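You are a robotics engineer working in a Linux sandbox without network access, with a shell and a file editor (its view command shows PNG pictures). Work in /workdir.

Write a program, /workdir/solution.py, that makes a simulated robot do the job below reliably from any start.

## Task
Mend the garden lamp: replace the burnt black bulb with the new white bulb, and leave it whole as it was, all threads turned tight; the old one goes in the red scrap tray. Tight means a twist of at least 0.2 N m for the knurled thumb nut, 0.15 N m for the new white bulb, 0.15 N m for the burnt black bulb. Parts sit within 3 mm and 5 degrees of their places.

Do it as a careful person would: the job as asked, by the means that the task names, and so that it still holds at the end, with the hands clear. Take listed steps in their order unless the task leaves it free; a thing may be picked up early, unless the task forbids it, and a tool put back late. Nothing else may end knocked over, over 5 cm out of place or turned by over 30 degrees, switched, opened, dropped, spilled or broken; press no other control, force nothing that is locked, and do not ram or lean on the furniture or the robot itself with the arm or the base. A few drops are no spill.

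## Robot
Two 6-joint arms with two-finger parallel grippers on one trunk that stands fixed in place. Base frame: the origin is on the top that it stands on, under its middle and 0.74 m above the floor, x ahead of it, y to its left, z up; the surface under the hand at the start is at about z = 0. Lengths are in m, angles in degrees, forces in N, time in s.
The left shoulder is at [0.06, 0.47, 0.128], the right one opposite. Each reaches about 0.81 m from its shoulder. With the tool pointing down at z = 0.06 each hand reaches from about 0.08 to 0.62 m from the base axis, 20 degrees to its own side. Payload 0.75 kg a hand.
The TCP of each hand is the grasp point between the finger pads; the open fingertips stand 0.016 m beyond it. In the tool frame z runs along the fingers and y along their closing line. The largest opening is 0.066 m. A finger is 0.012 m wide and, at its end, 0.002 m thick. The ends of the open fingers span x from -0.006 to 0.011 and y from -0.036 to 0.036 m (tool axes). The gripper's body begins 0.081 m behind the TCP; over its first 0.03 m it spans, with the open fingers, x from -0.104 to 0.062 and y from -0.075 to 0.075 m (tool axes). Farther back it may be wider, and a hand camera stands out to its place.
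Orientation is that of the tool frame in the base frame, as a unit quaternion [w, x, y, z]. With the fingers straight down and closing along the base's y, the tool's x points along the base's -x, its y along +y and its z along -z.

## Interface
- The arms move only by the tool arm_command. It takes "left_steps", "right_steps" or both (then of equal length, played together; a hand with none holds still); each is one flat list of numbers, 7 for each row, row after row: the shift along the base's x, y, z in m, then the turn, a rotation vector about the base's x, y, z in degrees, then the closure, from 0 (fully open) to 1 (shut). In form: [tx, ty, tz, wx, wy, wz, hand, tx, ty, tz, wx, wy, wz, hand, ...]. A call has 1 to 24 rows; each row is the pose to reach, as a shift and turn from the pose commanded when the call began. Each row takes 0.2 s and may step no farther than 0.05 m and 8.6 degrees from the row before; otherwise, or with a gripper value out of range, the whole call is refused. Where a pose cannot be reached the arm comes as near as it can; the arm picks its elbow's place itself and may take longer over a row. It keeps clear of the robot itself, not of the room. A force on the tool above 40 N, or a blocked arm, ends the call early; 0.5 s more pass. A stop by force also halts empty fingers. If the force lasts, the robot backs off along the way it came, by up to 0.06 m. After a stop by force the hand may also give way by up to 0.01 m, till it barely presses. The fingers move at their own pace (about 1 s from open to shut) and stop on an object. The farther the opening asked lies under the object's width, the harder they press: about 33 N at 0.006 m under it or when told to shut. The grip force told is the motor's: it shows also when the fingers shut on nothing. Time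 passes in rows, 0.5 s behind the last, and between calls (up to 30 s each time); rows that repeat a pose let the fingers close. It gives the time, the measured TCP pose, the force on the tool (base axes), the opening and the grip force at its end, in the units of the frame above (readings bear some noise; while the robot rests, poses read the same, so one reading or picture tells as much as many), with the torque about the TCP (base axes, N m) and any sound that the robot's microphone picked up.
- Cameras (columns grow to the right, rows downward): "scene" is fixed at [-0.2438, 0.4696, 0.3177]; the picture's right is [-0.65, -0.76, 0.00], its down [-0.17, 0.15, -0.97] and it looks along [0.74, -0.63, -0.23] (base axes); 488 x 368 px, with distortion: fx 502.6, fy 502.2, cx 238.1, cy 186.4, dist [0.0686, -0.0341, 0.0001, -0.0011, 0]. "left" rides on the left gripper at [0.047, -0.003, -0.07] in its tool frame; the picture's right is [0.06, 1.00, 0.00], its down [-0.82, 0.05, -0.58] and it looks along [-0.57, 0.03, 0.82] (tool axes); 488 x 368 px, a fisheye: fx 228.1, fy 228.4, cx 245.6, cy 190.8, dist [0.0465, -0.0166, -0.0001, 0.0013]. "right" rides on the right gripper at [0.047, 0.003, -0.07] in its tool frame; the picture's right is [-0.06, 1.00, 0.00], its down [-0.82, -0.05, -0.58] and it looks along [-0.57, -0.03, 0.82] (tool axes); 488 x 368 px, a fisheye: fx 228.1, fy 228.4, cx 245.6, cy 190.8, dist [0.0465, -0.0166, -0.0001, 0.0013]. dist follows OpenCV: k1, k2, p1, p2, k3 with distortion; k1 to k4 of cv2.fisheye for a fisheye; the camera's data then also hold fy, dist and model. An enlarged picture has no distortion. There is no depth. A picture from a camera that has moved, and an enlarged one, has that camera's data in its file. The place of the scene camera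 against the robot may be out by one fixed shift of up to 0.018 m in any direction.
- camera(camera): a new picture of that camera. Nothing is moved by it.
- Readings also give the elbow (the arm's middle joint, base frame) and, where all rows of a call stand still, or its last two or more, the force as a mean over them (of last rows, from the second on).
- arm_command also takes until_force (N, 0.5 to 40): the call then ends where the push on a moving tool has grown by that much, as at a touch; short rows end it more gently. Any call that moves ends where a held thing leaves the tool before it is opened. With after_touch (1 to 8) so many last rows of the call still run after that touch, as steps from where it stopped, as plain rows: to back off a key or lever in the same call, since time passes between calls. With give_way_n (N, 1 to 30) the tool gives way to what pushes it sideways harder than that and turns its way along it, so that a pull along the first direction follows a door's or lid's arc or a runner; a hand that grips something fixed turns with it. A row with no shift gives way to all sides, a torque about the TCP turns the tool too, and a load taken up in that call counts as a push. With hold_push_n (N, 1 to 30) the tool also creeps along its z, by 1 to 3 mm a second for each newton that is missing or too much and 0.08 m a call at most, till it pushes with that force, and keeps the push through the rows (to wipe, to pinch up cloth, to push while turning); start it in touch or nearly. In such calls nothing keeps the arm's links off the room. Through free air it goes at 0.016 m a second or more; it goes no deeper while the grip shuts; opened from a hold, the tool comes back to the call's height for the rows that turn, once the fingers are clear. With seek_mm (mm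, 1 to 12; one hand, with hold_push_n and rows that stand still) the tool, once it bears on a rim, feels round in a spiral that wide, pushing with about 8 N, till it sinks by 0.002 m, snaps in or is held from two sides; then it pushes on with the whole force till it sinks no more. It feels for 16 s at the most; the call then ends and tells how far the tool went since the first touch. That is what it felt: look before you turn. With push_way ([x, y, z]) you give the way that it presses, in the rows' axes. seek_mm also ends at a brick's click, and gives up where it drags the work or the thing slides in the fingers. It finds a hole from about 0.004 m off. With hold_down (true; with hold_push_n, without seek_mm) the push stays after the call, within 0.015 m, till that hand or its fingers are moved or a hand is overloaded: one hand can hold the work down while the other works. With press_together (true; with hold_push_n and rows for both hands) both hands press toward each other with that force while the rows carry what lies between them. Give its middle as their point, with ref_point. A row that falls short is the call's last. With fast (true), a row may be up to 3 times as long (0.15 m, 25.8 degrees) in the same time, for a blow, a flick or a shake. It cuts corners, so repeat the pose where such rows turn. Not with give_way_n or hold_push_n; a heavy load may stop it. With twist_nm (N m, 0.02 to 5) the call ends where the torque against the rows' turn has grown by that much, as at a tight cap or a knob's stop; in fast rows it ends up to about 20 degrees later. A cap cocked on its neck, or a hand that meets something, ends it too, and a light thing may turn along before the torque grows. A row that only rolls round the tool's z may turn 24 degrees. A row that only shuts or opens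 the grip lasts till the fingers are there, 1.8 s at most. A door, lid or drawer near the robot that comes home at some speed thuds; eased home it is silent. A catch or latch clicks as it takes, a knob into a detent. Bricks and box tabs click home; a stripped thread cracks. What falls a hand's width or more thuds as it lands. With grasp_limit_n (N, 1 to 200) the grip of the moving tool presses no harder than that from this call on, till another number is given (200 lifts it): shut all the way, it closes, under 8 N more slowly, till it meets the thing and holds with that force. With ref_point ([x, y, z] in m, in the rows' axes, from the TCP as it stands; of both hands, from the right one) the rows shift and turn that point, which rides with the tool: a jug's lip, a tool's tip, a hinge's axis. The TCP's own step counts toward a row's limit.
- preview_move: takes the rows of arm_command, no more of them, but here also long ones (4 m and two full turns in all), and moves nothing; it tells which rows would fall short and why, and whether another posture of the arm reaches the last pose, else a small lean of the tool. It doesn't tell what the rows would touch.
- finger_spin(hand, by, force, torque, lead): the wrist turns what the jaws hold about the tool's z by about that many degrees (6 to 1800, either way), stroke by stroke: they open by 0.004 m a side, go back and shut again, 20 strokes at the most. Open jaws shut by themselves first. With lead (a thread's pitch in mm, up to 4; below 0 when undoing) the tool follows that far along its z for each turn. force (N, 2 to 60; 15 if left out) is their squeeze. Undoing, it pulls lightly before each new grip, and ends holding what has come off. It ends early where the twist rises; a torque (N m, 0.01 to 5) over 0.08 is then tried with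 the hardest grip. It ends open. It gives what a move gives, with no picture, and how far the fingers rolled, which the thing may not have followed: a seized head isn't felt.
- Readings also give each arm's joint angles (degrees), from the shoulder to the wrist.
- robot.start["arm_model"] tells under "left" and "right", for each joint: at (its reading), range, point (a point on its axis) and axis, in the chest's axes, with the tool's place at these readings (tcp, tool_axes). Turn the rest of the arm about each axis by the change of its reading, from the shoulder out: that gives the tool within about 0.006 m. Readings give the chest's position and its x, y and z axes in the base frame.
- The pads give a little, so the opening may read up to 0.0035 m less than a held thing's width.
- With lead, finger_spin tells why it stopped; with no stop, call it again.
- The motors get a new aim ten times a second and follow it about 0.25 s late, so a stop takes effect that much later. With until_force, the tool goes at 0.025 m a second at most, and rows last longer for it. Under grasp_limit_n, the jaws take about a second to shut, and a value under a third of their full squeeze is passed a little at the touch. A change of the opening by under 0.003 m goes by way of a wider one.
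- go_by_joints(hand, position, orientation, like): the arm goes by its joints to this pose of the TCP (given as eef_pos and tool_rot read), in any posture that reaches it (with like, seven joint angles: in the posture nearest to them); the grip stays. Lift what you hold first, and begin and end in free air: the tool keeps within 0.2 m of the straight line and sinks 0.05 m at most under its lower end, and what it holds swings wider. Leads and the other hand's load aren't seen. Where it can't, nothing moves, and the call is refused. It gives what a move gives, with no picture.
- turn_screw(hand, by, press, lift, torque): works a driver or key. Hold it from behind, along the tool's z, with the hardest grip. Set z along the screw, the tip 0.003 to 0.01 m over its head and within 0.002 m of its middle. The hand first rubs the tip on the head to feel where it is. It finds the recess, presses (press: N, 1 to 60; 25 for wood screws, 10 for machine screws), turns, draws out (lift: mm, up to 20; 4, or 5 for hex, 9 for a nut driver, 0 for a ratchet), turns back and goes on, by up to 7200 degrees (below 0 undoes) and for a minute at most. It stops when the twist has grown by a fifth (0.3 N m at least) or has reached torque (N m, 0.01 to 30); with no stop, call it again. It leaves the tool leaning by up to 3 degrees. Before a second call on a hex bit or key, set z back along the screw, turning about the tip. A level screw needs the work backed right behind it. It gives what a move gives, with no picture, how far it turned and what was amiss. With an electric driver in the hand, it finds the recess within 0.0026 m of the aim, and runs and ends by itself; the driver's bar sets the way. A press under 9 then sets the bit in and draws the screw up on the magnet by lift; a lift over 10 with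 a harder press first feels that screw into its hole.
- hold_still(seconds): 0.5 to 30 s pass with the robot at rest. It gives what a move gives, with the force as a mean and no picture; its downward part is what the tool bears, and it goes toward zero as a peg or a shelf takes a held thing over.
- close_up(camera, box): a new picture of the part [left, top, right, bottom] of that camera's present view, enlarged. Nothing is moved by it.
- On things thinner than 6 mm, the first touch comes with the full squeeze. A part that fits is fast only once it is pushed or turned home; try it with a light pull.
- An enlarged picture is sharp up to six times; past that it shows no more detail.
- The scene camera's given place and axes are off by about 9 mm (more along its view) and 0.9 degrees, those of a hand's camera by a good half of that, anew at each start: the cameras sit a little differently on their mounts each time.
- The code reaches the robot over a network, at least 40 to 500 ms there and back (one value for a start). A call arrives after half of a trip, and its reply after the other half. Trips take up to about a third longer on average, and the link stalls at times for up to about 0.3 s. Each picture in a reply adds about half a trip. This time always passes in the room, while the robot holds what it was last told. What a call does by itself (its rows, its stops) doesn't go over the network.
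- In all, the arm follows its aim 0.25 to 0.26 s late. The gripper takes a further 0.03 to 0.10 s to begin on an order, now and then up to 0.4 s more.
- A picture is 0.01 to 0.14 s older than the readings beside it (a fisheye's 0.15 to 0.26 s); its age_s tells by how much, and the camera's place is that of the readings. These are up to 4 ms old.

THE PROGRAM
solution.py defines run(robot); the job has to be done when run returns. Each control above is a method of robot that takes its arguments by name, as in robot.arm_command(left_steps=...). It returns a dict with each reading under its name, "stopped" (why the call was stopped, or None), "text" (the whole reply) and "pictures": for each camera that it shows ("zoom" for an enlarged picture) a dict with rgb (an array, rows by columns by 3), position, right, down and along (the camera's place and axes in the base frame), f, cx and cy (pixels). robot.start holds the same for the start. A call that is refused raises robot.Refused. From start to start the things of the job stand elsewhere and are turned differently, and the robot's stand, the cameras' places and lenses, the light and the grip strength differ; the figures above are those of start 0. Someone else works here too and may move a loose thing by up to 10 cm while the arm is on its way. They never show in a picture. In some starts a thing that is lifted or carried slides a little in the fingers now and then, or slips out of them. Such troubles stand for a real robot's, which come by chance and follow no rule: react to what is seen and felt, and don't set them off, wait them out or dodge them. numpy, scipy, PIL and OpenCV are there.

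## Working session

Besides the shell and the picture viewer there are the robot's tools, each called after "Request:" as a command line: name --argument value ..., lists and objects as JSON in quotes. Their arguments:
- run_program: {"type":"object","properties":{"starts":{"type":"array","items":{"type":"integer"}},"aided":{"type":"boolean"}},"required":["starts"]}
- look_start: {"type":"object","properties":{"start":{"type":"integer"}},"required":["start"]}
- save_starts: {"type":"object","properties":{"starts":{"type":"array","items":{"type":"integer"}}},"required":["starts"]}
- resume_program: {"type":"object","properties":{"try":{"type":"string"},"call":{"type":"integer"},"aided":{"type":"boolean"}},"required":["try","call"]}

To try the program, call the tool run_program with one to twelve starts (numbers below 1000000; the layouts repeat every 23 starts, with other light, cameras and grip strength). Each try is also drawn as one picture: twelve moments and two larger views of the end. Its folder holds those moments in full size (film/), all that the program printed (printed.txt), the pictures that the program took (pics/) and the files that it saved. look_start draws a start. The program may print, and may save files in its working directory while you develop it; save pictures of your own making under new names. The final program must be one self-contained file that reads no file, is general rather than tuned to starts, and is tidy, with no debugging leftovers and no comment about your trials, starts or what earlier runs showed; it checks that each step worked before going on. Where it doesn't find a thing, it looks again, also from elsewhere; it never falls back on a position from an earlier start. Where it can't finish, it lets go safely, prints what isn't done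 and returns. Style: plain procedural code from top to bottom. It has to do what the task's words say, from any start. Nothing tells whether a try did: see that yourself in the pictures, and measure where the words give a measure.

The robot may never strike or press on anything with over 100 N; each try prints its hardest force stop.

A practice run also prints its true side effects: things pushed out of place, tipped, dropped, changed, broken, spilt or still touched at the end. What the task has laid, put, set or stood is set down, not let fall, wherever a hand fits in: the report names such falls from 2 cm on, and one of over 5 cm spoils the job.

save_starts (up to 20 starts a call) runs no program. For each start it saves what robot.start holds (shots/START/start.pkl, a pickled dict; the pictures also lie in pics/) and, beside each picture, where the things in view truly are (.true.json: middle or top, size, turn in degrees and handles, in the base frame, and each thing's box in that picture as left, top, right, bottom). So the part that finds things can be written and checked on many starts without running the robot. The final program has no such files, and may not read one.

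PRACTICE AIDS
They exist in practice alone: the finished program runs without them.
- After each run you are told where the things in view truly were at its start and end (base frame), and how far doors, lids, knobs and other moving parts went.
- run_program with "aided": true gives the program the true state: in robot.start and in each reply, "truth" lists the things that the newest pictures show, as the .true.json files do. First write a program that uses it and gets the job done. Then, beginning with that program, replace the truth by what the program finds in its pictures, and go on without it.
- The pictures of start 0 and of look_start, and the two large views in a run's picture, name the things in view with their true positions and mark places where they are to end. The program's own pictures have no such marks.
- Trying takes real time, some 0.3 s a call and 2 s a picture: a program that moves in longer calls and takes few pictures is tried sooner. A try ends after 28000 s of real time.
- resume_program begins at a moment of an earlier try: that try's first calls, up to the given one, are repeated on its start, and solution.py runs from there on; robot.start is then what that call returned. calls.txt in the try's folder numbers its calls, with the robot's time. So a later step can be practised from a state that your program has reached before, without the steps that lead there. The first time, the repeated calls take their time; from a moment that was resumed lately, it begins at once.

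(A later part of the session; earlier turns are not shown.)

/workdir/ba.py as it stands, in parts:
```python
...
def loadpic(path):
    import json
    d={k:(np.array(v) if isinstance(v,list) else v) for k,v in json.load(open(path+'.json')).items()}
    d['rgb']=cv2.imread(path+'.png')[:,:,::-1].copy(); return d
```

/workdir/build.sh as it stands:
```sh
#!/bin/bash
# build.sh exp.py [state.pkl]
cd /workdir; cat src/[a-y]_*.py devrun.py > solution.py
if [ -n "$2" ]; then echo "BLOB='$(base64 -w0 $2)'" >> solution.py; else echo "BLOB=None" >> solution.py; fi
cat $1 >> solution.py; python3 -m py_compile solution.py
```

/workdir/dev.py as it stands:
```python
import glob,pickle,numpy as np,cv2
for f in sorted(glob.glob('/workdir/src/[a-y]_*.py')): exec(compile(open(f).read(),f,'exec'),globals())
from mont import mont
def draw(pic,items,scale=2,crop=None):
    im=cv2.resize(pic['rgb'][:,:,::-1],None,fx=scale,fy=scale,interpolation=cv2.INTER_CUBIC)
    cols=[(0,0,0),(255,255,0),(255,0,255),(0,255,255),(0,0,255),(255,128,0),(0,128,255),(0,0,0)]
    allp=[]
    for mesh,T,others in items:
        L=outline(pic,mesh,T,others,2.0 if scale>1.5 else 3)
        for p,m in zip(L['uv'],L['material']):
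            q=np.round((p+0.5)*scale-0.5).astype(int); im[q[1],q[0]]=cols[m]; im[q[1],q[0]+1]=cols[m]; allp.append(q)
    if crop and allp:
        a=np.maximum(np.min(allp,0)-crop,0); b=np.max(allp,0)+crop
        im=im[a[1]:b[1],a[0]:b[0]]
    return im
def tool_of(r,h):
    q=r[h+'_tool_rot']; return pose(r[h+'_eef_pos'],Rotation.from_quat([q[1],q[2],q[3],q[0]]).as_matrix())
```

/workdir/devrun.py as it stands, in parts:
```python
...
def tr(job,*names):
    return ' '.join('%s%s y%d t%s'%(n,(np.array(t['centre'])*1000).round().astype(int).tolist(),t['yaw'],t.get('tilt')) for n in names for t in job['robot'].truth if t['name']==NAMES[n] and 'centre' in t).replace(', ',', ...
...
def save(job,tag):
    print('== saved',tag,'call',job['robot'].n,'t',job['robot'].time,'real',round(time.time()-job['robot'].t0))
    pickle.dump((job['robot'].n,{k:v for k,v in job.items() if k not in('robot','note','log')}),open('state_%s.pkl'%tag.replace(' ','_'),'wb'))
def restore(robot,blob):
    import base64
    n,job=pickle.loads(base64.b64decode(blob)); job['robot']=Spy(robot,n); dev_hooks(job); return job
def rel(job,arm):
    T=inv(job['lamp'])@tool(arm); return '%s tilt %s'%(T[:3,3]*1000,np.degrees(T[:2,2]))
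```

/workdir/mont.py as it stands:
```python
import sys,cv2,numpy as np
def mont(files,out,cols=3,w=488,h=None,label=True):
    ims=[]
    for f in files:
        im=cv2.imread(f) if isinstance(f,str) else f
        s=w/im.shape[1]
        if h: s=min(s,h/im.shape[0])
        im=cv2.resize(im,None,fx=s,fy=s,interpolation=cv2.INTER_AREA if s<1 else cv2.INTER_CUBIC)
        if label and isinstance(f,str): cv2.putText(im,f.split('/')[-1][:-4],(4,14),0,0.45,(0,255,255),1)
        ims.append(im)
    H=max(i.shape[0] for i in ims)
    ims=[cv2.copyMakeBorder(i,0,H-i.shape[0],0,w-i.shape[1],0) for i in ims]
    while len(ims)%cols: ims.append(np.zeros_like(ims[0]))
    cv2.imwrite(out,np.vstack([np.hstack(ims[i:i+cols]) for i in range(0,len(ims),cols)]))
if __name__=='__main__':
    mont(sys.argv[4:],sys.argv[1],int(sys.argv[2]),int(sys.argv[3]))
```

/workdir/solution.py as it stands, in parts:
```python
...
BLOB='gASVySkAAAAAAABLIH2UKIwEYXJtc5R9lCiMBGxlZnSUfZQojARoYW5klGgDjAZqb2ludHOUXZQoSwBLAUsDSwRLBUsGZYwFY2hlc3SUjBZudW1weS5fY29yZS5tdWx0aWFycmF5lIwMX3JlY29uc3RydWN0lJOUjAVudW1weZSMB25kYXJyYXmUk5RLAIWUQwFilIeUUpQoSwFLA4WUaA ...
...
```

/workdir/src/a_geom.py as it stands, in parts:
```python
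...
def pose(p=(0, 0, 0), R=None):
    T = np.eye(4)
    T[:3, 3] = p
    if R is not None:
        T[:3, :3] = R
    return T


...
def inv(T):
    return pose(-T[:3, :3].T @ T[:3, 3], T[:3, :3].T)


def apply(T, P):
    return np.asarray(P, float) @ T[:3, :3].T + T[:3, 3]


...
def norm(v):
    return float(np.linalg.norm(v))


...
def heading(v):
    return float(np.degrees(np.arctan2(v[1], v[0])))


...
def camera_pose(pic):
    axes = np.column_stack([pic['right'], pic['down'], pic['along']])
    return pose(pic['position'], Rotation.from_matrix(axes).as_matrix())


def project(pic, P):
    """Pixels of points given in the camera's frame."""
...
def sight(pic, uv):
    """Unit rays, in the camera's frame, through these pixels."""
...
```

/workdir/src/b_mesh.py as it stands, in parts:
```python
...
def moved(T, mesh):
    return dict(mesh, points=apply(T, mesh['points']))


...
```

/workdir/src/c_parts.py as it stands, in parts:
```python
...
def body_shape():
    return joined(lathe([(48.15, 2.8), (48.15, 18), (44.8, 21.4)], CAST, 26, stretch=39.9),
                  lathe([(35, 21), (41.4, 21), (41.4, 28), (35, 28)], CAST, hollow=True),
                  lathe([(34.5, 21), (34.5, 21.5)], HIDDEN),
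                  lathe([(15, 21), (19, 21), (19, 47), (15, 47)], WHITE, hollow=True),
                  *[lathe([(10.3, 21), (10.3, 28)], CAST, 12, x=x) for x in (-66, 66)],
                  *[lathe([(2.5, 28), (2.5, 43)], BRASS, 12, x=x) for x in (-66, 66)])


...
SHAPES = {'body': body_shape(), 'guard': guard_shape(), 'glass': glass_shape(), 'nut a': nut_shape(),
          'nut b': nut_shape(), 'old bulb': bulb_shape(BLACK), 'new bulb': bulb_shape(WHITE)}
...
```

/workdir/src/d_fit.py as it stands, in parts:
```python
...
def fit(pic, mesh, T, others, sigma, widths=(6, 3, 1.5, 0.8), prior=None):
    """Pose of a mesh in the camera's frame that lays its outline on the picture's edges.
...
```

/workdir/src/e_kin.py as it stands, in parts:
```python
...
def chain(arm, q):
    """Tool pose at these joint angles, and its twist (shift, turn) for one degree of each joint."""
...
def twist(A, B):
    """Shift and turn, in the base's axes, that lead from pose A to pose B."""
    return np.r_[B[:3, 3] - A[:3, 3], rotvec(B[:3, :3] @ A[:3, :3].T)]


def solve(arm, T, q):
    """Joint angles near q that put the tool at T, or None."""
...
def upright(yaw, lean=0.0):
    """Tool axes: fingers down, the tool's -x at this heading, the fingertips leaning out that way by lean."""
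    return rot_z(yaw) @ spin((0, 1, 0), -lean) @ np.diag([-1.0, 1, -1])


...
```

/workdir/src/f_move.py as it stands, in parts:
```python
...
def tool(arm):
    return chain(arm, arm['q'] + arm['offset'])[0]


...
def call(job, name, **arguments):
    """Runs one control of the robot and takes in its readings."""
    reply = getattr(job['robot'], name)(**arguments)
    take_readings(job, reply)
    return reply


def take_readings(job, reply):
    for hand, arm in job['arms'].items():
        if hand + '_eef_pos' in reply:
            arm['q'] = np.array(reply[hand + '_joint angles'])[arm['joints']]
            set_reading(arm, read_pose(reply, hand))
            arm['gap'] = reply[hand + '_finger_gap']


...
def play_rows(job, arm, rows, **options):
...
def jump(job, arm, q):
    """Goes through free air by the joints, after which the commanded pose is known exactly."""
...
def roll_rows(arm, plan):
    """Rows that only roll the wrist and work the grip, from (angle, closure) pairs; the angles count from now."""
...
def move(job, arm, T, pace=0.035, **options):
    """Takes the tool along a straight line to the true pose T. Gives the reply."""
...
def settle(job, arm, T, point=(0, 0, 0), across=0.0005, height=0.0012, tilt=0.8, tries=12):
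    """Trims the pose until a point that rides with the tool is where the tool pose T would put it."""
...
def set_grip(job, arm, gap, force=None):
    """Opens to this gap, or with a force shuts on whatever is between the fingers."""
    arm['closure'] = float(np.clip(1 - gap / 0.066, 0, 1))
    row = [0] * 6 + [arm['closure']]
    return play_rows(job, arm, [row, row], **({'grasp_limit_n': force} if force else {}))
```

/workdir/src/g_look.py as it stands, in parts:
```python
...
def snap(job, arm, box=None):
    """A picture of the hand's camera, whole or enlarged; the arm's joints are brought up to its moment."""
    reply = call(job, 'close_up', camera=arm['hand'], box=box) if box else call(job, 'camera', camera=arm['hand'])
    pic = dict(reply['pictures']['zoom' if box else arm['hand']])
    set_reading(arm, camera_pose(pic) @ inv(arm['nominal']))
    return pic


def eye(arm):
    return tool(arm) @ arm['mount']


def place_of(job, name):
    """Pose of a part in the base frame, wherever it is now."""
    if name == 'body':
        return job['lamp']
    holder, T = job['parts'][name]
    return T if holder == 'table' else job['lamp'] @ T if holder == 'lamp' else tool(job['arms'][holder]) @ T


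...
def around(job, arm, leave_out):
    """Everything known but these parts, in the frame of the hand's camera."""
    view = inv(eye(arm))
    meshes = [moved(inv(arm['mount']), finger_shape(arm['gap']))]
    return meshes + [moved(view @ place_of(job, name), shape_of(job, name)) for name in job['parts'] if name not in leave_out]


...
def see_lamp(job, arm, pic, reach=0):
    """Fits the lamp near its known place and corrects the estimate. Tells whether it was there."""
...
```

Request:
resume_program --try "009_start0" --call 49 --aided true

```text
start 0: the program ran to its end; ended at 246 s after 40 calls; force stops 0; side effects: none; picture: runs/011_start0/film.png
truly, at the start (base frame, m): cast lamp body middle [0.371, -0.11, 0.024], turned -123.0 degrees; lamp glass middle [0.365, -0.108, 0.064], turned -123.0 degrees; wire lamp guard middle [0.365, -0.108, 0.078], turned -123.0 degrees; new white bulb middle [0.157, 0.06, 0.038], turned -25.0 degrees; knurled thumb nut middle [0.401, -0.052, 0.04], turned -123.0 degrees; knurled thumb nut middle [0.329, -0.163, 0.04], turned -123.0 degrees; burnt black bulb middle [0.365, -0.108, 0.059], turned -123.0 degrees; red scrap tray top [0.32, -0.32, 0.004], turned -90.0 degrees; bulb block middle [0.33, 0.195, 0.014], turned -90.0 degrees; leaflet middle [0.583, 0.012, 0.133], turned -92.0 degrees; red scrap tray middle [0.32, -0.32, 0.015], turned -90.0 degrees; blue cartridge fuse middle [0.38, 0.372, 0.03], turned -90.0 degrees
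truly, at the end (base frame, m): cast lamp body middle [0.371, -0.11, 0.024], turned -123.0 degrees; lamp glass middle [0.365, -0.108, 0.064], turned -123.0 degrees; wire lamp guard middle [0.365, -0.107, 0.078], turned -123.0 degrees; new white bulb middle [0.157, 0.06, 0.038], turned -25.0 degrees; knurled thumb nut middle [0.401, -0.052, 0.04], turned -123.0 degrees; knurled thumb nut middle [0.33, -0.163, 0.046], turned -64.0 degrees; burnt black bulb middle [0.365, -0.108, 0.059], turned -123.0 degrees; red scrap tray top [0.32, -0.32, 0.004], turned -90.0 degrees; red scrap tray middle [0.32, -0.32, 0.015], turned -90.0 degrees; blue cartridge fuse middle [0.38, 0.372, 0.03], turned -90.0 degrees; green cartridge fuse middle [0.38, 0.413, 0.03], turned -90.0 degrees; bulb block middle [0.33, 0.195, 0.014], turned -90.0 degrees; porcelain screw cap middle [0.293, 0.443, 0.019], turned -90.0 degrees; fuse rack middle [0.38, 0.454, 0.015], turned -90.0 degrees; porcelain screw cap middle [0.225, 0.477, 0.019], turned -90.0 degrees; porcelain screw cap middle [0.293, 0.511, 0.019], turned -90.0 degrees
00.3  -6.7  61.   21.4] 0.034 [0.2, 1.6, 1.2] [-0.16, 0.02, 0.03]
[63.6  0.1 54.7] tilt [-0.4  0.6] nut[401,-52,40] y-123 t0 nut[329,-163,46] y-83 t0
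== saved k8 call 67 t 171.0 real 106
177.6 [ 51.7  17.9 100.5  -6.6  61.1  21.5] 0.0343 [-1.4, -1.5, -1.8] [0.09, -0.17, 0.02]
[64.9 -0.4 53.4] tilt [-0.2  0.5] nut[401,-52,40] y-123 t0 nut[329,-163,46] y14 t0
== saved k9 call 69 t 177.6 real 115
184.2 [ 51.7  17.9 100.4  -6.5  61.2  21.5] 0.0338 [0.0, 0.8, 0.0] [-0.23, 0.08, 0.01]
[64.6 -0.8 54.1] tilt [-0.2  0.5] nut[401,-52,40] y-123 t0 nut[329,-163,46] y112 t0
== saved k10 call 71 t 184.2 real 126
190.8 [ 51.8  17.9 100.3  -6.7  61.2  21.4] 0.0336 [-1.0, -1.5, 1.3] [-0.19, 0.11, 0.02]
[64.  -0.7 54.3] tilt [-0.3  0.6] nut[401,-52,40] y-123 t0 nut[329,-163,46] y-154 t0
== saved k11 call 73 t 190.8 real 137
197.7 [ 51.7  17.9 100.3  -6.7  61.2  21.4] 0.034 [2.0, 1.7, 1.4] [-0.22, 0.1, 0.05]
[63.8 -0.7 54.2] tilt [-0.3  0.6] nut[401,-52,40] y-123 t0 nut[330,-163,46] y-53 t0
== saved k12 call 75 t 197.7 real 150
204.5 [ 51.6  17.9 100.3  -6.6  61.3  21.2] 0.0334 [-2.6, -2.6, -0.6] [0.1, -0.16, 0.05]
[64.2 -0.4 54.3] tilt [-0.2  0.5] nut[401,-52,40] y-123 t0 nut[330,-163,46] y47 t0
== saved k13 call 77 t 204.5 real 162
211.8 [ 51.7  17.8 100.4  -6.6  61.1  21.5] 0.0343 [-1.8, -2.2, -0.7] [0.15, -0.17, 0.04]
[64.  -0.8 54.2] tilt [-0.3  0.5] nut[401,-52,40] y-123 t0 nut[330,-163,46] y149 t0
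== saved k14 call 79 t 211.8 real 174
218.4 [ 51.7  17.9 100.4  -6.6  61.1  21.4] 0.034 [-2.9, -2.3, -0.5] [0.14, -0.14, 0.04]
[64.  -0.6 54.3] tilt [-0.3  0.5] nut[401,-52,40] y-123 t0 nut[330,-163,46] y-111 t0
== saved k15 call 81 t 218.4 real 187
225.1 [ 51.6  17.9 100.3  -6.7  61.1  21.5] 0.0338 [0.2, 0.0, -0.6] [0.06, -0.03, 0.06]
[63.4 -0.1 54.3] tilt [-0.4  0.6] nut[401,-52,40] y-123 t0 nut[330,-163,46] y-8 t0
== saved k16 call 83 t 225.1 real 197
231.5 [ 51.7  17.9 100.3  -6.8  60.9  21.5] 0.034 [-0.4, -0.6, 1.0] [0.05, -0.1, 0.02]
[63.2 -0.4 54. ] tilt [-0.6  0.6] nut[401,-52,40] y-123 t0 nut[330,-163,46] y92 t0
== saved k17 call 85 t 231.5 real 207
238.6 [ 51.7  17.9 100.4  -6.7  61.1  21.5] 0.0342 [1.1, 0.5, 0.0] [-0.05, -0.03, -0.01]
[64.2  0.  54. ] tilt [-0.3  0.6] nut[401,-52,40] y-123 t0 nut[330,-163,46] y-166 t0
== saved k18 call 87 t 238.6 real 218
245.6 [ 51.7  17.9 100.4  -6.5  60.9  21.6] 0.0343 [-0.4, -0.8, -0.6] [0.14, -0.08, 0.01]
[63.8 -1.1 53.9] tilt [-0.4  0.5] nut[401,-52,40] y-123 t0 nut[330,-163,46] y-64 t0
== saved k19 call 89 t 245.6 real 230
```

```bash
cd /workdir && grep nut runs/011_start0/printed.txt | cut -c1-200 | awk '{print $(NF-2),$(NF-1)}' | tr '\n' ';'; ls runs/011_start0 | head -50 | tr '\n' ' '; python3 mont.py v/a.png 2 700 runs/011_start0/o0051_lamp.jpg runs/011_start0/o0089_lamp.jpg
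```

```text
nut[329,-163,43] y-145;nut[329,-163,44] y-47;nut[329,-163,44] y51;nut[329,-163,44] y148;nut[329,-163,44] y-114;nut[329,-163,45] y-20;nut[329,-163,45] y80;nut[329,-163,45] y179;nut[329,-163,46] y-83;nut[329,-163,46] y14;nut[329,-163,46] y112;nut[329,-163,46] y-154;nut[330,-163,46] y-53;nut[330,-163,46] y47;nut[330,-163,46] y149;nut[330,-163,46] y-111;nut[330,-163,46] y-8;nut[330,-163,46] y92;nut[330,-163,46] y-166;nut[330,-163,46] y-64;calls.txt film film.png fits.pkl o0051_lamp.jpg o0053_lamp.jpg o0055_lamp.jpg o0057_lamp.jpg o0059_lamp.jpg o0061_lamp.jpg o0063_lamp.jpg o0065_lamp.jpg o0067_lamp.jpg o0069_lamp.jpg o0071_lamp.jpg o0073_lamp.jpg o0075_lamp.jpg o0077_lamp.jpg o0079_lamp.jpg o0081_lamp.jpg o0083_lamp.jpg o0085_lamp.jpg o0087_lamp.jpg o0089_lamp.jpg pics printed.txt solution.py state_k0.pkl state_k1.pkl state_k10.pkl state_k11.pkl state_k12.pkl state_k13.pkl state_k14.pkl state_k15.pkl state_k16.pkl state_k17.pkl state_k18.pkl state_k19.pkl state_k2.pkl state_k3.pkl state_k4.pkl state_k5.pkl state_k6.pkl state_k7.pkl state_k8.pkl state_k9.pkl 
```

View /workdir/v/a.png

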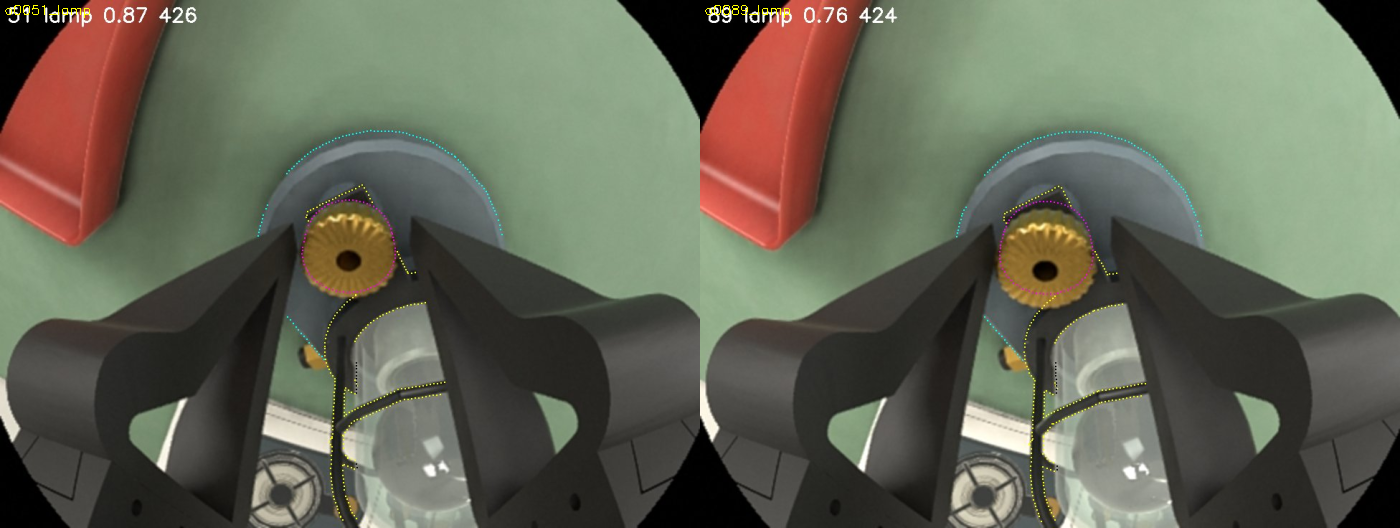

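```bash
cd /workdir
cat > exp.py <<'E'
def run(robot):
    job=restore(robot,BLOB); robot=job['robot']; A=job['arms']['right']; take_readings(job,robot.start)
    op=1-0.034/0.066
    job['seated'].remove('nut a'); job['parts']['nut a']=('lamp',pose((0.066,0,0.0387)))
    play_rows(job,A,roll_rows(A,[(-25,op)]))
    r=play_rows(job,A,roll_rows(A,[(0,1),(0,1)]),grasp_limit_n=10); print(A['gap'],r['right_force'])
    job['parts']['nut a']=('right',inv(tool(A))@place_of(job,'nut a'))
    def look(tag):
        pic=snap(job,A); see_lamp(job,A,pic)
        o=around(job,A,['nut a']); o.append(moved(inv(eye(A))@job['lamp'],SHAPES['body']))
        f=fit(pic,SHAPES['nut a'],inv(eye(A))@place_of(job,'nut a'),o,[5,5,.01,3,3,3]); job['note']('nut',A,pic,SHAPES['nut a'],f,o)
        N=A['mount']@f['T']; L=inv(job['lamp'])@eye(A)@f['T']
        print(tag,rel(job,A),'inhand',N[:3,3]*1000,np.degrees(N[:2,2]),'lamp',L[:3,3]*1000,round(f['share'],2),tr(job,'nut'))
    look('grip')
    for dz in (0.004,0.004,0.008,0.02):
        r=move(job,A,pose((0,0,dz))@tool(A),pace=0.004); print(r['right_force'],A['gap']); look('up')
    save(job,'nutup')
    T=tool(A)
    for d,dz in ((-0.035,0.0),(0.03,0.0)):
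        move(job,A,pose((0,0,dz))@T@pose((0,d,0))); look('side')
        uv=project(robot.start['pictures']['right'] if 'right' in robot.start.get('pictures',{}) else snap(job,A),apply(inv(eye(A))@job['lamp'],(0.066,0,0.036)))
        pic=snap(job,A,[int(uv[0]-45),int(uv[1]-34),int(uv[0]+45),int(uv[1]+34)])
    call(job,'camera',camera='scene')
E
./build.sh exp.py runs/011_start0/state_k19.pkl
```

```text
(no output)
```

Request:
resume_program --try "011_start0" --call 89 --aided true

```text
start 0: the program ran to its end; ended at 260 s after 18 calls; force stops 0; side effects: gl nut is still touched; picture: runs/012_start0/film.png
truly, at the start (base frame, m): cast lamp body middle [0.371, -0.11, 0.024], turned -123.0 degrees; lamp glass middle [0.365, -0.108, 0.064], turned -123.0 degrees; wire lamp guard middle [0.365, -0.108, 0.078], turned -123.0 degrees; new white bulb middle [0.157, 0.06, 0.038], turned -25.0 degrees; knurled thumb nut middle [0.401, -0.052, 0.04], turned -123.0 degrees; knurled thumb nut middle [0.329, -0.163, 0.04], turned -123.0 degrees; burnt black bulb middle [0.365, -0.108, 0.059], turned -123.0 degrees; red scrap tray top [0.32, -0.32, 0.004], turned -90.0 degrees; bulb block middle [0.33, 0.195, 0.014], turned -90.0 degrees; leaflet middle [0.583, 0.012, 0.133], turned -92.0 degrees; red scrap tray middle [0.32, -0.32, 0.015], turned -90.0 degrees; blue cartridge fuse middle [0.38, 0.372, 0.03], turned -90.0 degrees
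truly, at the end (base frame, m): cast lamp body middle [0.371, -0.11, 0.024], turned -123.0 degrees; lamp glass middle [0.365, -0.108, 0.064], turned -123.0 degrees; wire lamp guard middle [0.365, -0.107, 0.078], turned -123.0 degrees; new white bulb middle [0.157, 0.06, 0.038], turned -25.0 degrees; knurled thumb nut middle [0.401, -0.052, 0.04], turned -123.0 degrees; knurled thumb nut middle [0.303, -0.148, 0.084], turned -64.0 degrees; burnt black bulb middle [0.365, -0.108, 0.059], turned -123.0 degrees; red scrap tray top [0.32, -0.32, 0.004], turned -90.0 degrees; red scrap tray middle [0.32, -0.32, 0.015], turned -90.0 degrees; blue cartridge fuse middle [0.38, 0.372, 0.03], turned -90.0 degrees; green cartridge fuse middle [0.38, 0.413, 0.03], turned -90.0 degrees; bulb block middle [0.33, 0.195, 0.014], turned -90.0 degrees; porcelain screw cap middle [0.293, 0.443, 0.019], turned -90.0 degrees; fuse rack middle [0.38, 0.454, 0.015], turned -90.0 degrees; porcelain screw cap middle [0.225, 0.477, 0.019], turned -90.0 degrees; porcelain screw cap middle [0.293, 0.511, 0.019], turned -90.0 degrees
0.0255 [0.6, 1.0, 0.0]
grip [63.6 -0.3 53.8] tilt [-0.5  0.6] inhand [ 2.3 -0.5 14.6] [1.8 2.7] lamp [65.7  0.3 39.2] 0.91 nut[401,-52,40] y-123 t0 nut[330,-163,46] y-64 t0
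[1.5, 2.1, -6.1] 0.0255
up [66.2 -0.6 59.9] tilt [-0.2  0.6] inhand [ 2.4 -0.5 14.5] [1.4 3.2] lamp [68.5  0.1 45.3] 0.91 nut[401,-52,40] y-123 t0 nut[328,-165,53] y-64 t0
[1.8, 0.9, -6.1] 0.0255
up [65.5 -0.5 63.2] tilt [-0.1  0.6] inhand [ 2.5 -0.5 14.7] [0.4 2.6] lamp [68.   0.1 48.5] 0.9 nut[401,-52,40] y-123 t0 nut[328,-164,56] y-64 t0
[0.7, 2.1, -6.2] 0.0255
up [66.5 -0.6 71.6] tilt [-0.1  0.6] inhand [ 2.4 -0.6 14.8] [0.3 3.1] lamp [68.9  0.2 56.8] 0.91 nut[401,-52,40] y-123 t0 nut[328,-165,65] y-63 t0
[0.2, 0.9, -6.3] 0.0255
up [66.5 -0.7 91.2] tilt [-0.2  0.6] inhand [ 2.5 -0.6 14.9] [-0.5  2.7] lamp [69.   0.1 76.3] 0.9 nut[401,-52,40] y-123 t0 nut[328,-165,84] y-64 t0
== saved nutup call 100 t 255.9 real 24
side [68.7 33.1 91. ] tilt [-0.   0.6] inhand [ 2.  -0.6 15.1] [1. 3.] lamp [70.8 33.9 75.9] 0.87 nut[401,-52,40] y-123 t0 nut[355,-185,84] y-64 t0
side [ 65.5 -29.5  91.8] tilt [-0.3  0.4] inhand [ 1.8 -0.3 15.4] [1.5 1.3] lamp [ 67.3 -29.1  76.4] 0.86 nut[401,-52,40] y-123 t0 nut[303,-148,84] y-64 t0
```

```bash
cd /workdir; ls runs/012_start0/pics | grep png | tr '\n' ' '; python3 mont.py v/a.png 3 488 $(ls runs/012_start0/pics/*.png | tail -6)
```

```text
118_right.png 121_right.png 123_right.png 125_right.png 127_right.png 129_right.png 131_right.png 132_zoom.png 135_right.png 136_zoom.png 137_scene.png 
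```

View /workdir/v/a.png

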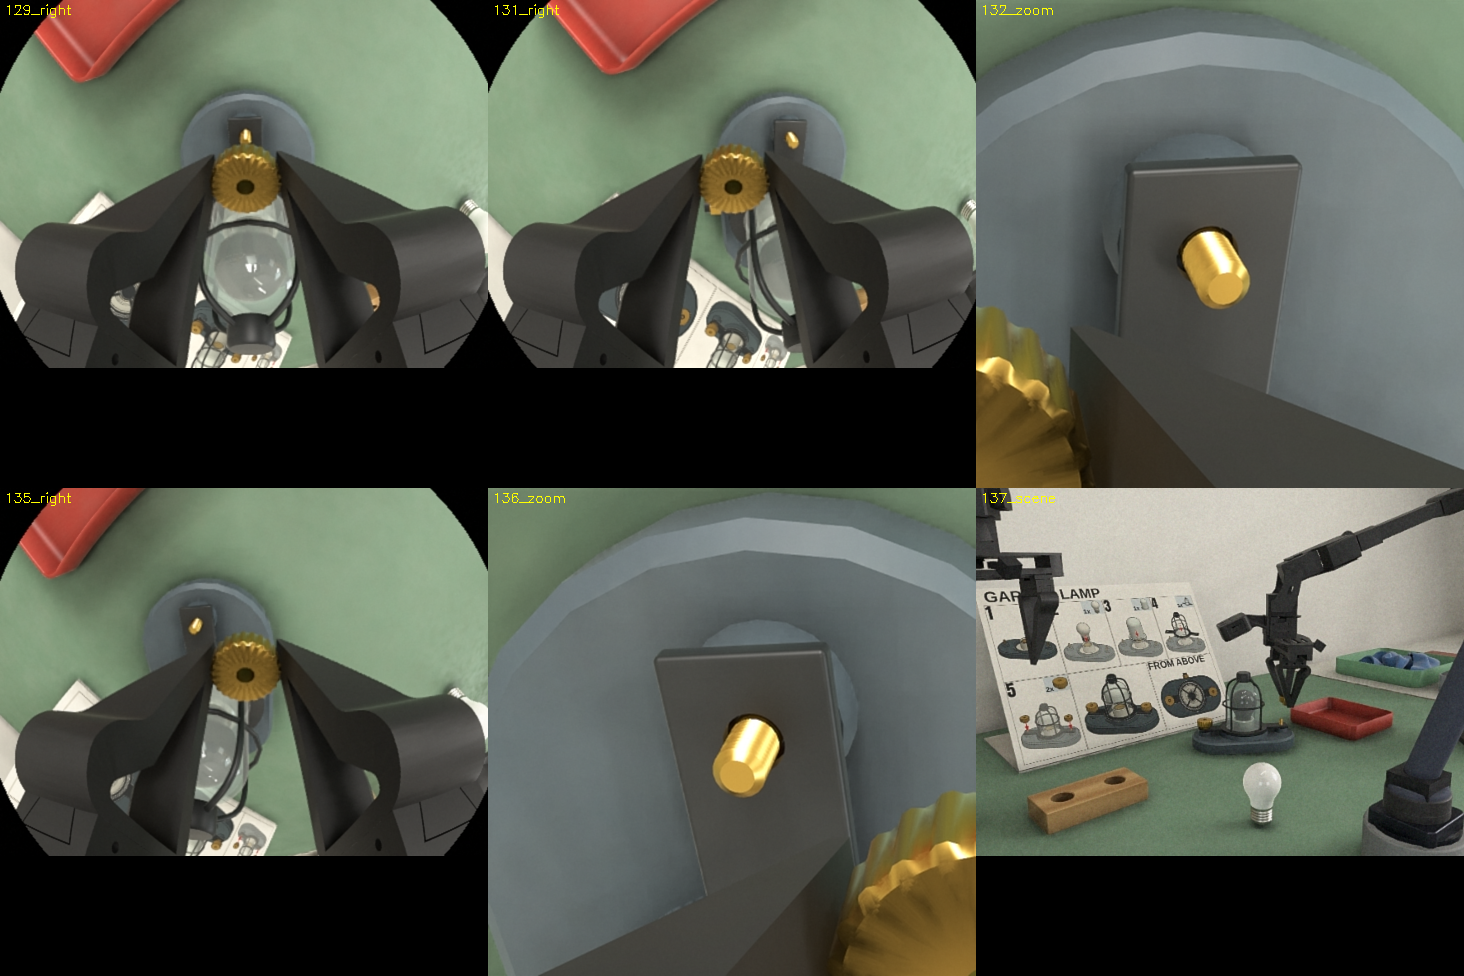

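```bash
cd /workdir && cat >> dev.py <<'E'
def recs(run):
    out=[]; f=open('/workdir/runs/%s/fits.pkl'%run,'rb')
    while 1:
        try: r=pickle.load(f)
        except EOFError: break
        r['pic']['rgb']=cv2.imdecode(r['png'],1); out.append(r)
    return out
E
cat > t8.py <<'E'
from ba import *
np.set_printoptions(suppress=True,precision=2,linewidth=160)
R=[r for r in recs('012_start0') if r['tag']=='lamp']
rays=[]
for r,z,pts in ((R[-2],'132',[(251,287),(231,255)]),(R[-1],'136',[(249,289),(266,253)])):
    p=loadpic('runs/012_start0/pics/%s_zoom'%z)
    C=inv(r['T'])@inv(camera_pose(r['pic']))@camera_pose(p)
    o=C[:3,3]; d=[C[:3,:3]@sight(p,u) for u in pts]; rays.append((o,d)); print(p['f'],o*1000, norm(o-[0.066,0,0.04])/p['f']*1000)
for k in range(2):
    A=sum(np.eye(3)-np.outer(d[k],d[k]) for o,d in rays); b=sum((np.eye(3)-np.outer(d[k],d[k]))@o for o,d in rays)
    print(np.linalg.solve(A,b)*1000)
E
python3 t8.py
```

```text
1098.2 [116.78  30.29 159.81] 0.121662424235554
1113.4 [113.71 -31.66 160.47] 0.11979712461112119
[66.74 -0.32 45.89]
[66.62 -0.28 35.61]
```

```bash
cd /workdir && sed -i 's/lathe(\[(2.5, 28), (2.5, 43)\], BRASS, 12, x=x)/lathe([(3, 28), (3, 42.3), (2, 43.5)], BRASS, 12, x=x)/' src/c_parts.py && cat > exp.py <<'E'
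def run(robot):
    job=restore(robot,BLOB); robot=job['robot']; A=job['arms']['right']; take_readings(job,robot.start)
    set_grip(job,A,0,25)
    def look(tag):
        pic=snap(job,A); see_lamp(job,A,pic)
        o=around(job,A,['nut a']); o.append(moved(inv(eye(A))@job['lamp'],SHAPES['body']))
        f=fit(pic,SHAPES['nut a'],inv(eye(A))@place_of(job,'nut a'),o,[.3,.3,.01,3,3,3]); job['note']('nut',A,pic,SHAPES['nut a'],f,o)
        job['parts']['nut a']=('right',A['mount']@f['T'])
        print(tag,'inhand',job['parts']['nut a'][1][:3,3]*1000,where(),round(f['share'],2),tr(job,'nut')[26:], robot.time)
    def where(): return (inv(job['lamp'])@place_of(job,'nut a'))[:3,3]*1000
    def aim(dx,dy,z):
        R=upright(heading(-job['lamp'][:3,0])); return pose(apply(job['lamp'],(0.066+dx/1e3,dy/1e3,z/1e3))-R@job['parts']['nut a'][1][:3,3],R)
    look('a')
    for dx,dy,seek in ((0,0,0),(1.5,0,0),(0,-1.5,0),(0,2.5,0),(-2.5,0,0),(3,0,1),(-2,2,1)):
        print('--',dx,dy,seek)
        move(job,A,aim(dx,dy,47)); look('hover'); n=robot.n
        ok=settle(job,A,aim(dx,dy,46.5),job['parts']['nut a'][1][:3,3],0.0007,0.0015,1.2,6); print(ok,robot.n-n,where())
        if seek:
            r=play_rows(job,A,[[0]*6+[1]]*3,hold_push_n=8,seek_mm=5); print(r['text'].split('\n')[0][:300], A['command']-A['q'])
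        else: r=move(job,A,aim(dx,dy,36),pace=0.003)
        print(where(),r['right_force']); look('down')
        r=move(job,A,pose((0,0,0.012))@tool(A),pace=0.005)
E
./build.sh exp.py runs/012_start0/state_nutup.pkl
```

```text
(no output)
```

Request:
resume_program --try "012_start0" --call 100 --aided true

```text
start 0: the program ran to its end; ended at 317 s after 60 calls; force stops 0; side effects: gl nut is still touched; picture: runs/013_start0/film.png
truly, at the start (base frame, m): cast lamp body middle [0.371, -0.11, 0.024], turned -123.0 degrees; lamp glass middle [0.365, -0.108, 0.064], turned -123.0 degrees; wire lamp guard middle [0.365, -0.108, 0.078], turned -123.0 degrees; new white bulb middle [0.157, 0.06, 0.038], turned -25.0 degrees; knurled thumb nut middle [0.401, -0.052, 0.04], turned -123.0 degrees; knurled thumb nut middle [0.329, -0.163, 0.04], turned -123.0 degrees; burnt black bulb middle [0.365, -0.108, 0.059], turned -123.0 degrees; red scrap tray top [0.32, -0.32, 0.004], turned -90.0 degrees; bulb block middle [0.33, 0.195, 0.014], turned -90.0 degrees; leaflet middle [0.583, 0.012, 0.133], turned -92.0 degrees; red scrap tray middle [0.32, -0.32, 0.015], turned -90.0 degrees; blue cartridge fuse middle [0.38, 0.372, 0.03], turned -90.0 degrees
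truly, at the end (base frame, m): cast lamp body middle [0.371, -0.111, 0.024], turned -123.0 degrees; lamp glass middle [0.365, -0.107, 0.064], turned -123.0 degrees; wire lamp guard middle [0.365, -0.108, 0.078], turned -123.0 degrees; new white bulb middle [0.157, 0.06, 0.038], turned -25.0 degrees; knurled thumb nut middle [0.401, -0.053, 0.04], turned -123.0 degrees; knurled thumb nut middle [0.331, -0.161, 0.057], turned -68.0 degrees; burnt black bulb middle [0.365, -0.108, 0.059], turned -123.0 degrees; red scrap tray middle [0.32, -0.32, 0.015], turned -90.0 degrees; blue cartridge fuse middle [0.38, 0.372, 0.03], turned -90.0 degrees; green cartridge fuse middle [0.38, 0.413, 0.03], turned -90.0 degrees; bulb block middle [0.33, 0.195, 0.014], turned -90.0 degrees; porcelain screw cap middle [0.293, 0.443, 0.019], turned -90.0 degrees; fuse rack middle [0.38, 0.454, 0.015], turned -90.0 degrees; porcelain screw cap middle [0.225, 0.477, 0.019], turned -90.0 degrees; porcelain screw cap middle [0.293, 0.511, 0.019], turned -90.0 degrees; leaflet middle [0.583, 0.012, 0.133], turned -92.0 degrees
a inhand [ 2.5 -0.1 14.9] [68.  -0.2 79. ] 0.89 ut[328,-165,87] y-64 t0 257.1
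-- 0 0 0
hover inhand [ 2.8 -0.1 14.2] [67.5 -1.6 45.4] 0.86 ut[328,-163,51] y-64 t1 258.6
False 6 [67.5 -0.1 45.8]
[67.  -0.2 40. ] [-5.0, -4.3, 13.8]
down inhand [ 2.9  0.1 14.2] [66.6 -0.1 39.4] 0.84 ut[330,-163,46] y-64 t0 266.0
-- 1.5 0 0
hover inhand [ 2.7  0.1 14.7] [66.6  0.5 46.9] 0.9 ut[329,-164,54] y-65 t1 268.5
True 1 [67.9  0.2 47.4]
[65.8 -0.4 39.6] [-2.4, -2.9, 9.9]
down inhand [ 2.9 -0.1 14.2] [66.4  0.6 39.7] 0.83 ut[330,-163,46] y-65 t0 271.4
-- 0 -1.5 0
hover inhand [ 2.7 -0.  14.5] [65.4  0.4 46.4] 0.88 ut[329,-162,53] y-65 t1 273.9
True 1 [66.  -1.4 46.5]
[61.3 -1.1 41.1] [1.7, 1.7, 9.2]
down inhand [-0.1 -0.2 17.9] [58.1 -0.6 37.9] 0.43 ut[331,-158,49] y-64 t22 276.8
-- 0 2.5 0
hover inhand [-1.9  0.2 20.4] [62.9  0.7 45.3] 0.5 ut[328,-166,59] y-64 t23 279.3
False 6 [66.8  2.3 46.4]
[63.3  4.5 38. ] [-3.0, -3.6, 12.8]
down inhand [-3.5  0.3 24. ] [62.8  5.  35.3] 0.58 ut[332,-169,52] y-64 t23 286.6
-- -2.5 0 0
hover inhand [-3.9  0.3 24.8] [61.3 -0.1 46.4] 0.5 ut[327,-165,65] y-63 t23 289.1
True 2 [63.8  0.3 47.5]
[63.1 -1.2 34. ] [1.5, 3.1, 9.6]
down inhand [-3.9  0.4 24.5] [63.2 -1.1 35.1] 0.62 ut[326,-166,53] y-63 t24 292.8
-- 3 0 1
hover inhand [-3.8  0.3 24.4] [68.2  0.2 47.2] 0.58 ut[324,-171,65] y-64 t23 295.5
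True 1 [69.7  0.1 47.4]
   #147 arm_command: the right tool went since the first touch: [-0.0003, -0.0025, -0.0063] | stopped in row 3 (right hand): it sank and bears again, or is held from two sides; the commanded pose is now the measured one STOP stopped in row 3 (right hand): it sank a
time: 303.0 [0. 0. 0. 0. 0. 0.]
[69.2  4.4 25.3] [0.6, -0.6, 0.4]
down inhand [ 2.6 -0.  14. ] [76.2  4.7 35.4] 0.78 ut[327,-175,44] y-65 t13 303.0
-- -2 2 1
hover inhand [ 2.7 -0.1 13.7] [64.5  1.4 46.9] 0.7 ut[331,-162,54] y-65 t13 305.5
False 6 [64.6  1.8 46.7]
   #158 arm_command: the right tool went since the first touch: [-0.0029, -0.001, -0.0076] | stopped in row 3 (right hand): it sank and bears again, or is held from two sides; the commanded pose is now the measured one STOP stopped in row 3 (right hand): it sank a
time: 315.6 [0. 0. 0. 0. 0. 0.]
[64.6  0.  35.3] [1.5, 2.6, 2.4]
down inhand [-4.2 -0.2 18.2] [56.8  0.3 30.7] 0.49 ut[330,-161,47] y-68 t27 315.6
```

```bash
cd /workdir
cat > exp.py <<'E'
def run(robot):
    job=restore(robot,BLOB); robot=job['robot']; A=job['arms']['right']; take_readings(job,robot.start)
    np.set_printoptions(precision=2)
    move(job,A,pose((0,0,0.04))@tool(A)); move(job,A,pose((0,0,-0.01))@tool(A))
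    p0=tool(A)[:3,3]
    def pr(t): print(t,A['q']-q0,'lag',A['command']-A['q'],(tool(A)[:3,3]-p0)*1000,robot.time)
    q0=A['q'].copy(); pr('s')
    for i in range(5): play_rows(job,A,[[0]*6+[1]]); pr('null')
    for i in range(3): call(job,'hold_still',seconds=1); pr('hold')
    for i in range(2): play_rows(job,A,[[0]*6+[1]]*10); pr('null10')
    for i in range(10): play_rows(job,A,[[0,0,-0.001,0,0,0,1]]); pr('dn1')
    for i in range(5): play_rows(job,A,[[0,0,-0.001*k,0,0,0,1] for k in (1,2,3)]+[[0,0,-0.003,0,0,0,1]]*3); pr('dn3')
    def dither(amp,n):
        rows=[]
        for k in range(n+1):
            row=twist(A['aim'],chain(A,A['command']+amp*(-1)**k*(1-k/n))[0]); rows+=[[*row[:3],*np.degrees(row[3:]),1]]
        play_rows(job,A,rows)
    for i in range(5): dither(np.array([.2,1.6,.9,.5,.6,.4]),10); pr('dith')
E
./build.sh exp.py runs/012_start0/state_nutup.pkl
```

```text
(no output)
```

Request:
resume_program --try "012_start0" --call 100

```text
start 0: the program ran to its end; ended at 304 s after 32 calls; force stops 0; side effects: gl nut is still touched; picture: runs/014_start0/film.png
truly, at the start (base frame, m): cast lamp body middle [0.371, -0.11, 0.024], turned -123.0 degrees; lamp glass middle [0.365, -0.108, 0.064], turned -123.0 degrees; wire lamp guard middle [0.365, -0.108, 0.078], turned -123.0 degrees; new white bulb middle [0.157, 0.06, 0.038], turned -25.0 degrees; knurled thumb nut middle [0.401, -0.052, 0.04], turned -123.0 degrees; knurled thumb nut middle [0.329, -0.163, 0.04], turned -123.0 degrees; burnt black bulb middle [0.365, -0.108, 0.059], turned -123.0 degrees; red scrap tray top [0.32, -0.32, 0.004], turned -90.0 degrees; bulb block middle [0.33, 0.195, 0.014], turned -90.0 degrees; leaflet middle [0.583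, 0.012, 0.133], turned -92.0 degrees; red scrap tray middle [0.32, -0.32, 0.015], turned -90.0 degrees; blue cartridge fuse middle [0.38, 0.372, 0.03], turned -90.0 degrees
truly, at the end (base frame, m): cast lamp body middle [0.371, -0.11, 0.024], turned -123.0 degrees; lamp glass middle [0.365, -0.108, 0.064], turned -123.0 degrees; wire lamp guard middle [0.365, -0.107, 0.078], turned -123.0 degrees; new white bulb middle [0.157, 0.06, 0.038], turned -25.0 degrees; knurled thumb nut middle [0.401, -0.052, 0.04], turned -123.0 degrees; knurled thumb nut middle [0.326, -0.169, 0.079], turned -66.0 degrees; burnt black bulb middle [0.365, -0.108, 0.059], turned -123.0 degrees; red scrap tray top [0.32, -0.32, 0.004], turned -90.0 degrees; red scrap tray middle [0.32, -0.32, 0.015], turned -90.0 degrees; blue cartridge fuse middle [0.38, 0.372, 0.03], turned -90.0 degrees; green cartridge fuse middle [0.38, 0.413, 0.03], turned -90.0 degrees; bulb block middle [0.33, 0.195, 0.014], turned -90.0 degrees; porcelain screw cap middle [0.293, 0.443, 0.019], turned -90.0 degrees; fuse rack middle [0.38, 0.454, 0.015], turned -90.0 degrees; porcelain screw cap middle [0.225, 0.477, 0.019], turned -90.0 degrees; porcelain screw cap middle [0.293, 0.511, 0.019], turned -90.0 degrees
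03 -0.39] [-0.61 -0.42 -2.1 ] 267.0
null10 [ 0.02  0.18  0.28 -0.03 -0.2   0.01] lag [-0.08 -0.21 -0.57  0.13  0.14 -0.38] [-0.5  -0.52 -2.7 ] 269.6
null10 [ 0.03  0.19  0.33 -0.03 -0.26  0.03] lag [-0.09 -0.21 -0.62  0.14  0.19 -0.4 ] [-0.6  -0.53 -3.  ] 272.2
dn1 [ 0.05  0.32  0.2  -0.03 -0.26  0.05] lag [-0.11 -0.29 -0.36  0.13  0.02 -0.39] [-0.29  0.06 -3.3 ] 273.1
dn1 [ 0.08  0.33  0.22 -0.08 -0.39 -0.  ] lag [-0.13 -0.24 -0.26  0.17 -0.03 -0.32] [-0.08  0.34 -3.42] 273.9
dn1 [ 0.05  0.45  0.38 -0.04 -0.57 -0.02] lag [-0.1  -0.31 -0.3   0.12 -0.02 -0.28] [-0.16  0.14 -5.1 ] 274.7
dn1 [ 0.07  0.53  0.36 -0.1  -0.48  0.02] lag [-0.13 -0.34 -0.17  0.18 -0.29 -0.3 ] [-0.28 -0.07 -5.61] 275.5
dn1 [ 0.08  0.52  0.59 -0.11 -0.69  0.05] lag [-0.13 -0.26 -0.27  0.18 -0.26 -0.31] [-0.57 -0.39 -6.61] 276.4
dn1 [ 0.09  0.57  0.73 -0.12 -0.88  0.09] lag [-0.14 -0.26 -0.3   0.18 -0.24 -0.33] [-0.66 -0.41 -7.72] 277.2
dn1 [ 0.11  0.54  0.91 -0.12 -1.03  0.13] lag [-0.17 -0.17 -0.37  0.18 -0.26 -0.35] [-1.05 -0.62 -8.41] 278.0
dn1 [ 0.07  0.49  1.01 -0.07 -1.23  0.09] lag [-0.13 -0.06 -0.34  0.12 -0.24 -0.28] [-0.82 -0.52 -8.5 ] 278.9
dn1 [ 0.08  0.6   1.02 -0.07 -1.35  0.11] lag [-0.13 -0.12 -0.24  0.11 -0.28 -0.28] [-0.61 -0.24 -9.4 ] 279.7
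dn1 [ 0.07  0.65  1.16 -0.08 -1.54  0.02] lag [-0.12 -0.1  -0.26  0.11 -0.27 -0.17] [ -0.59  -0.35 -10.4 ] 280.5
dn3 [ 0.07  0.88  1.57 -0.11 -2.18  0.2 ] lag [-0.12 -0.15 -0.33  0.12 -0.16 -0.29] [ -0.54  -0.41 -14.1 ] 282.4
dn3 [ 0.08  1.03  1.87 -0.12 -2.63  0.27] lag [-0.14 -0.12 -0.3   0.12 -0.22 -0.3 ] [ -0.6   -0.45 -16.7 ] 284.2
dn3 [ 0.11  1.24  2.25 -0.15 -3.2   0.37] lag [-0.17 -0.14 -0.33  0.12 -0.17 -0.33] [ -0.75  -0.41 -20.  ] 286.0
dn3 [ 0.04  1.37  2.64 -0.06 -3.78  0.23] lag [-0.1  -0.07 -0.4   0.01 -0.11 -0.13] [ -0.68  -0.63 -22.87] 287.8
dn3 [ 0.07  1.59  2.93 -0.08 -4.29  0.32] lag [-0.12 -0.09 -0.37  0.01 -0.12 -0.15] [ -0.74  -0.49 -25.87] 289.7
dith [-0.12  2.52  2.57  0.04 -4.32 -0.03] lag [ 0.06 -1.02 -0.02 -0.12 -0.09  0.2 ] [  0.91   0.05 -30.81] 292.5
dith [-0.07  2.58  2.83  0.08 -4.25  0.43] lag [ 0.01 -1.09 -0.27 -0.16 -0.16 -0.26] [ -0.52  -0.94 -32.49] 295.3
dith [ 0.24  2.    3.62 -0.15 -4.6   0.59] lag [-0.29 -0.51 -1.07  0.07  0.19 -0.42] [ -3.37  -2.15 -32.16] 298.2
dith [-0.03  2.67  2.75  0.02 -4.37  0.34] lag [-0.03 -1.18 -0.2  -0.1  -0.03 -0.17] [ -0.11  -0.28 -32.81] 301.0
dith [-0.18  2.6   3.27 -0.01 -4.33 -0.03] lag [ 0.13 -1.1  -0.71 -0.06 -0.08  0.2 ] [ -1.03  -3.33 -34.7 ] 303.8
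```

```bash
cd /workdir && head -10 runs/014_start0/printed.txt; cat > exp.py <<'E'
def run(robot):
    job=restore(robot,BLOB); robot=job['robot']; A=job['arms']['right']; take_readings(job,robot.start)
    np.set_printoptions(precision=2)
    move(job,A,pose((0,0,0.04))@tool(A)); move(job,A,pose((0,0,-0.01))@tool(A))
    q0=A['q'].copy(); c0=A['command'].copy()
    def step(j,d,n):
        rows=[]
        for k in range(1,n+1):
            row=twist(A['aim'],chain(A,A['command']+np.eye(6)[j]*d*k/n)[0]); rows+=[[*row[:3],*np.degrees(row[3:]),1]]
        play_rows(job,A,rows)
    for j,d in ((0,0.08),(1,0.4),(2,0.22),(3,0.12),(4,0.15)):
        q0=A['q'].copy(); out=[]; cross=[]
        for s in [1]*6+[-1]*8+[1]*4:
            b=A['q'].copy(); step(j,s*d,2); out.append('%.2f'%(A['q'][j]-b[j])); cross.append(A['q']-b)
        print(j,d,' '.join(out),'| rms',np.std(cross,0),'lag',A['command']-A['q'])
E
./build.sh exp.py runs/012_start0/state_nutup.pkl
```

```text
s [0. 0. 0. 0. 0. 0.] lag [-0.06 -0.03 -0.29  0.1  -0.07 -0.37] [0. 0. 0.] 258.0
null [ 0.04  0.05  0.09 -0.01 -0.13  0.06] lag [-0.1  -0.08 -0.38  0.11  0.07 -0.42] [-0.2   0.18 -0.8 ] 258.8
null [ 0.04  0.03  0.15 -0.01 -0.18  0.01] lag [-0.1  -0.06 -0.44  0.12  0.12 -0.38] [-0.29  0.08 -1.  ] 259.6
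null [ 0.07  0.14  0.04 -0.07 -0.02  0.05] lag [-0.13 -0.17 -0.33  0.17 -0.04 -0.42] [-0.32  0.07 -1.22] 260.5
null [ 0.03  0.14  0.06 -0.07 -0.05  0.01] lag [-0.09 -0.17 -0.35  0.18 -0.02 -0.38] [-0.11 -0.12 -1.32] 261.3
null [ 0.04  0.13  0.09 -0.07 -0.07  0.03] lag [-0.1  -0.16 -0.38  0.18  0.   -0.39] [-0.21 -0.13 -1.42] 262.1
hold [ 0.04  0.14  0.15 -0.07 -0.13  0.03] lag [-0.09 -0.16 -0.44  0.18  0.06 -0.39] [-0.2  -0.23 -1.72] 263.7
hold [ 0.03  0.15  0.16 -0.02 -0.06  0.  ] lag [-0.09 -0.18 -0.45  0.13 -0.01 -0.37] [-0.51 -0.41 -1.9 ] 265.4
hold [ 0.04  0.15  0.2  -0.03 -0.09  0.02] lag [-0.1  -0.18 -0.49  0.13  0.03 -0.39] [-0.61 -0.42 -2.1 ] 267.0
null10 [ 0.02  0.18  0.28 -0.03 -0.2   0.01] lag [-0.08 -0.21 -0.57  0.13  0.14 -0.38] [-0.5  -0.52 -2.7 ] 269.6
```

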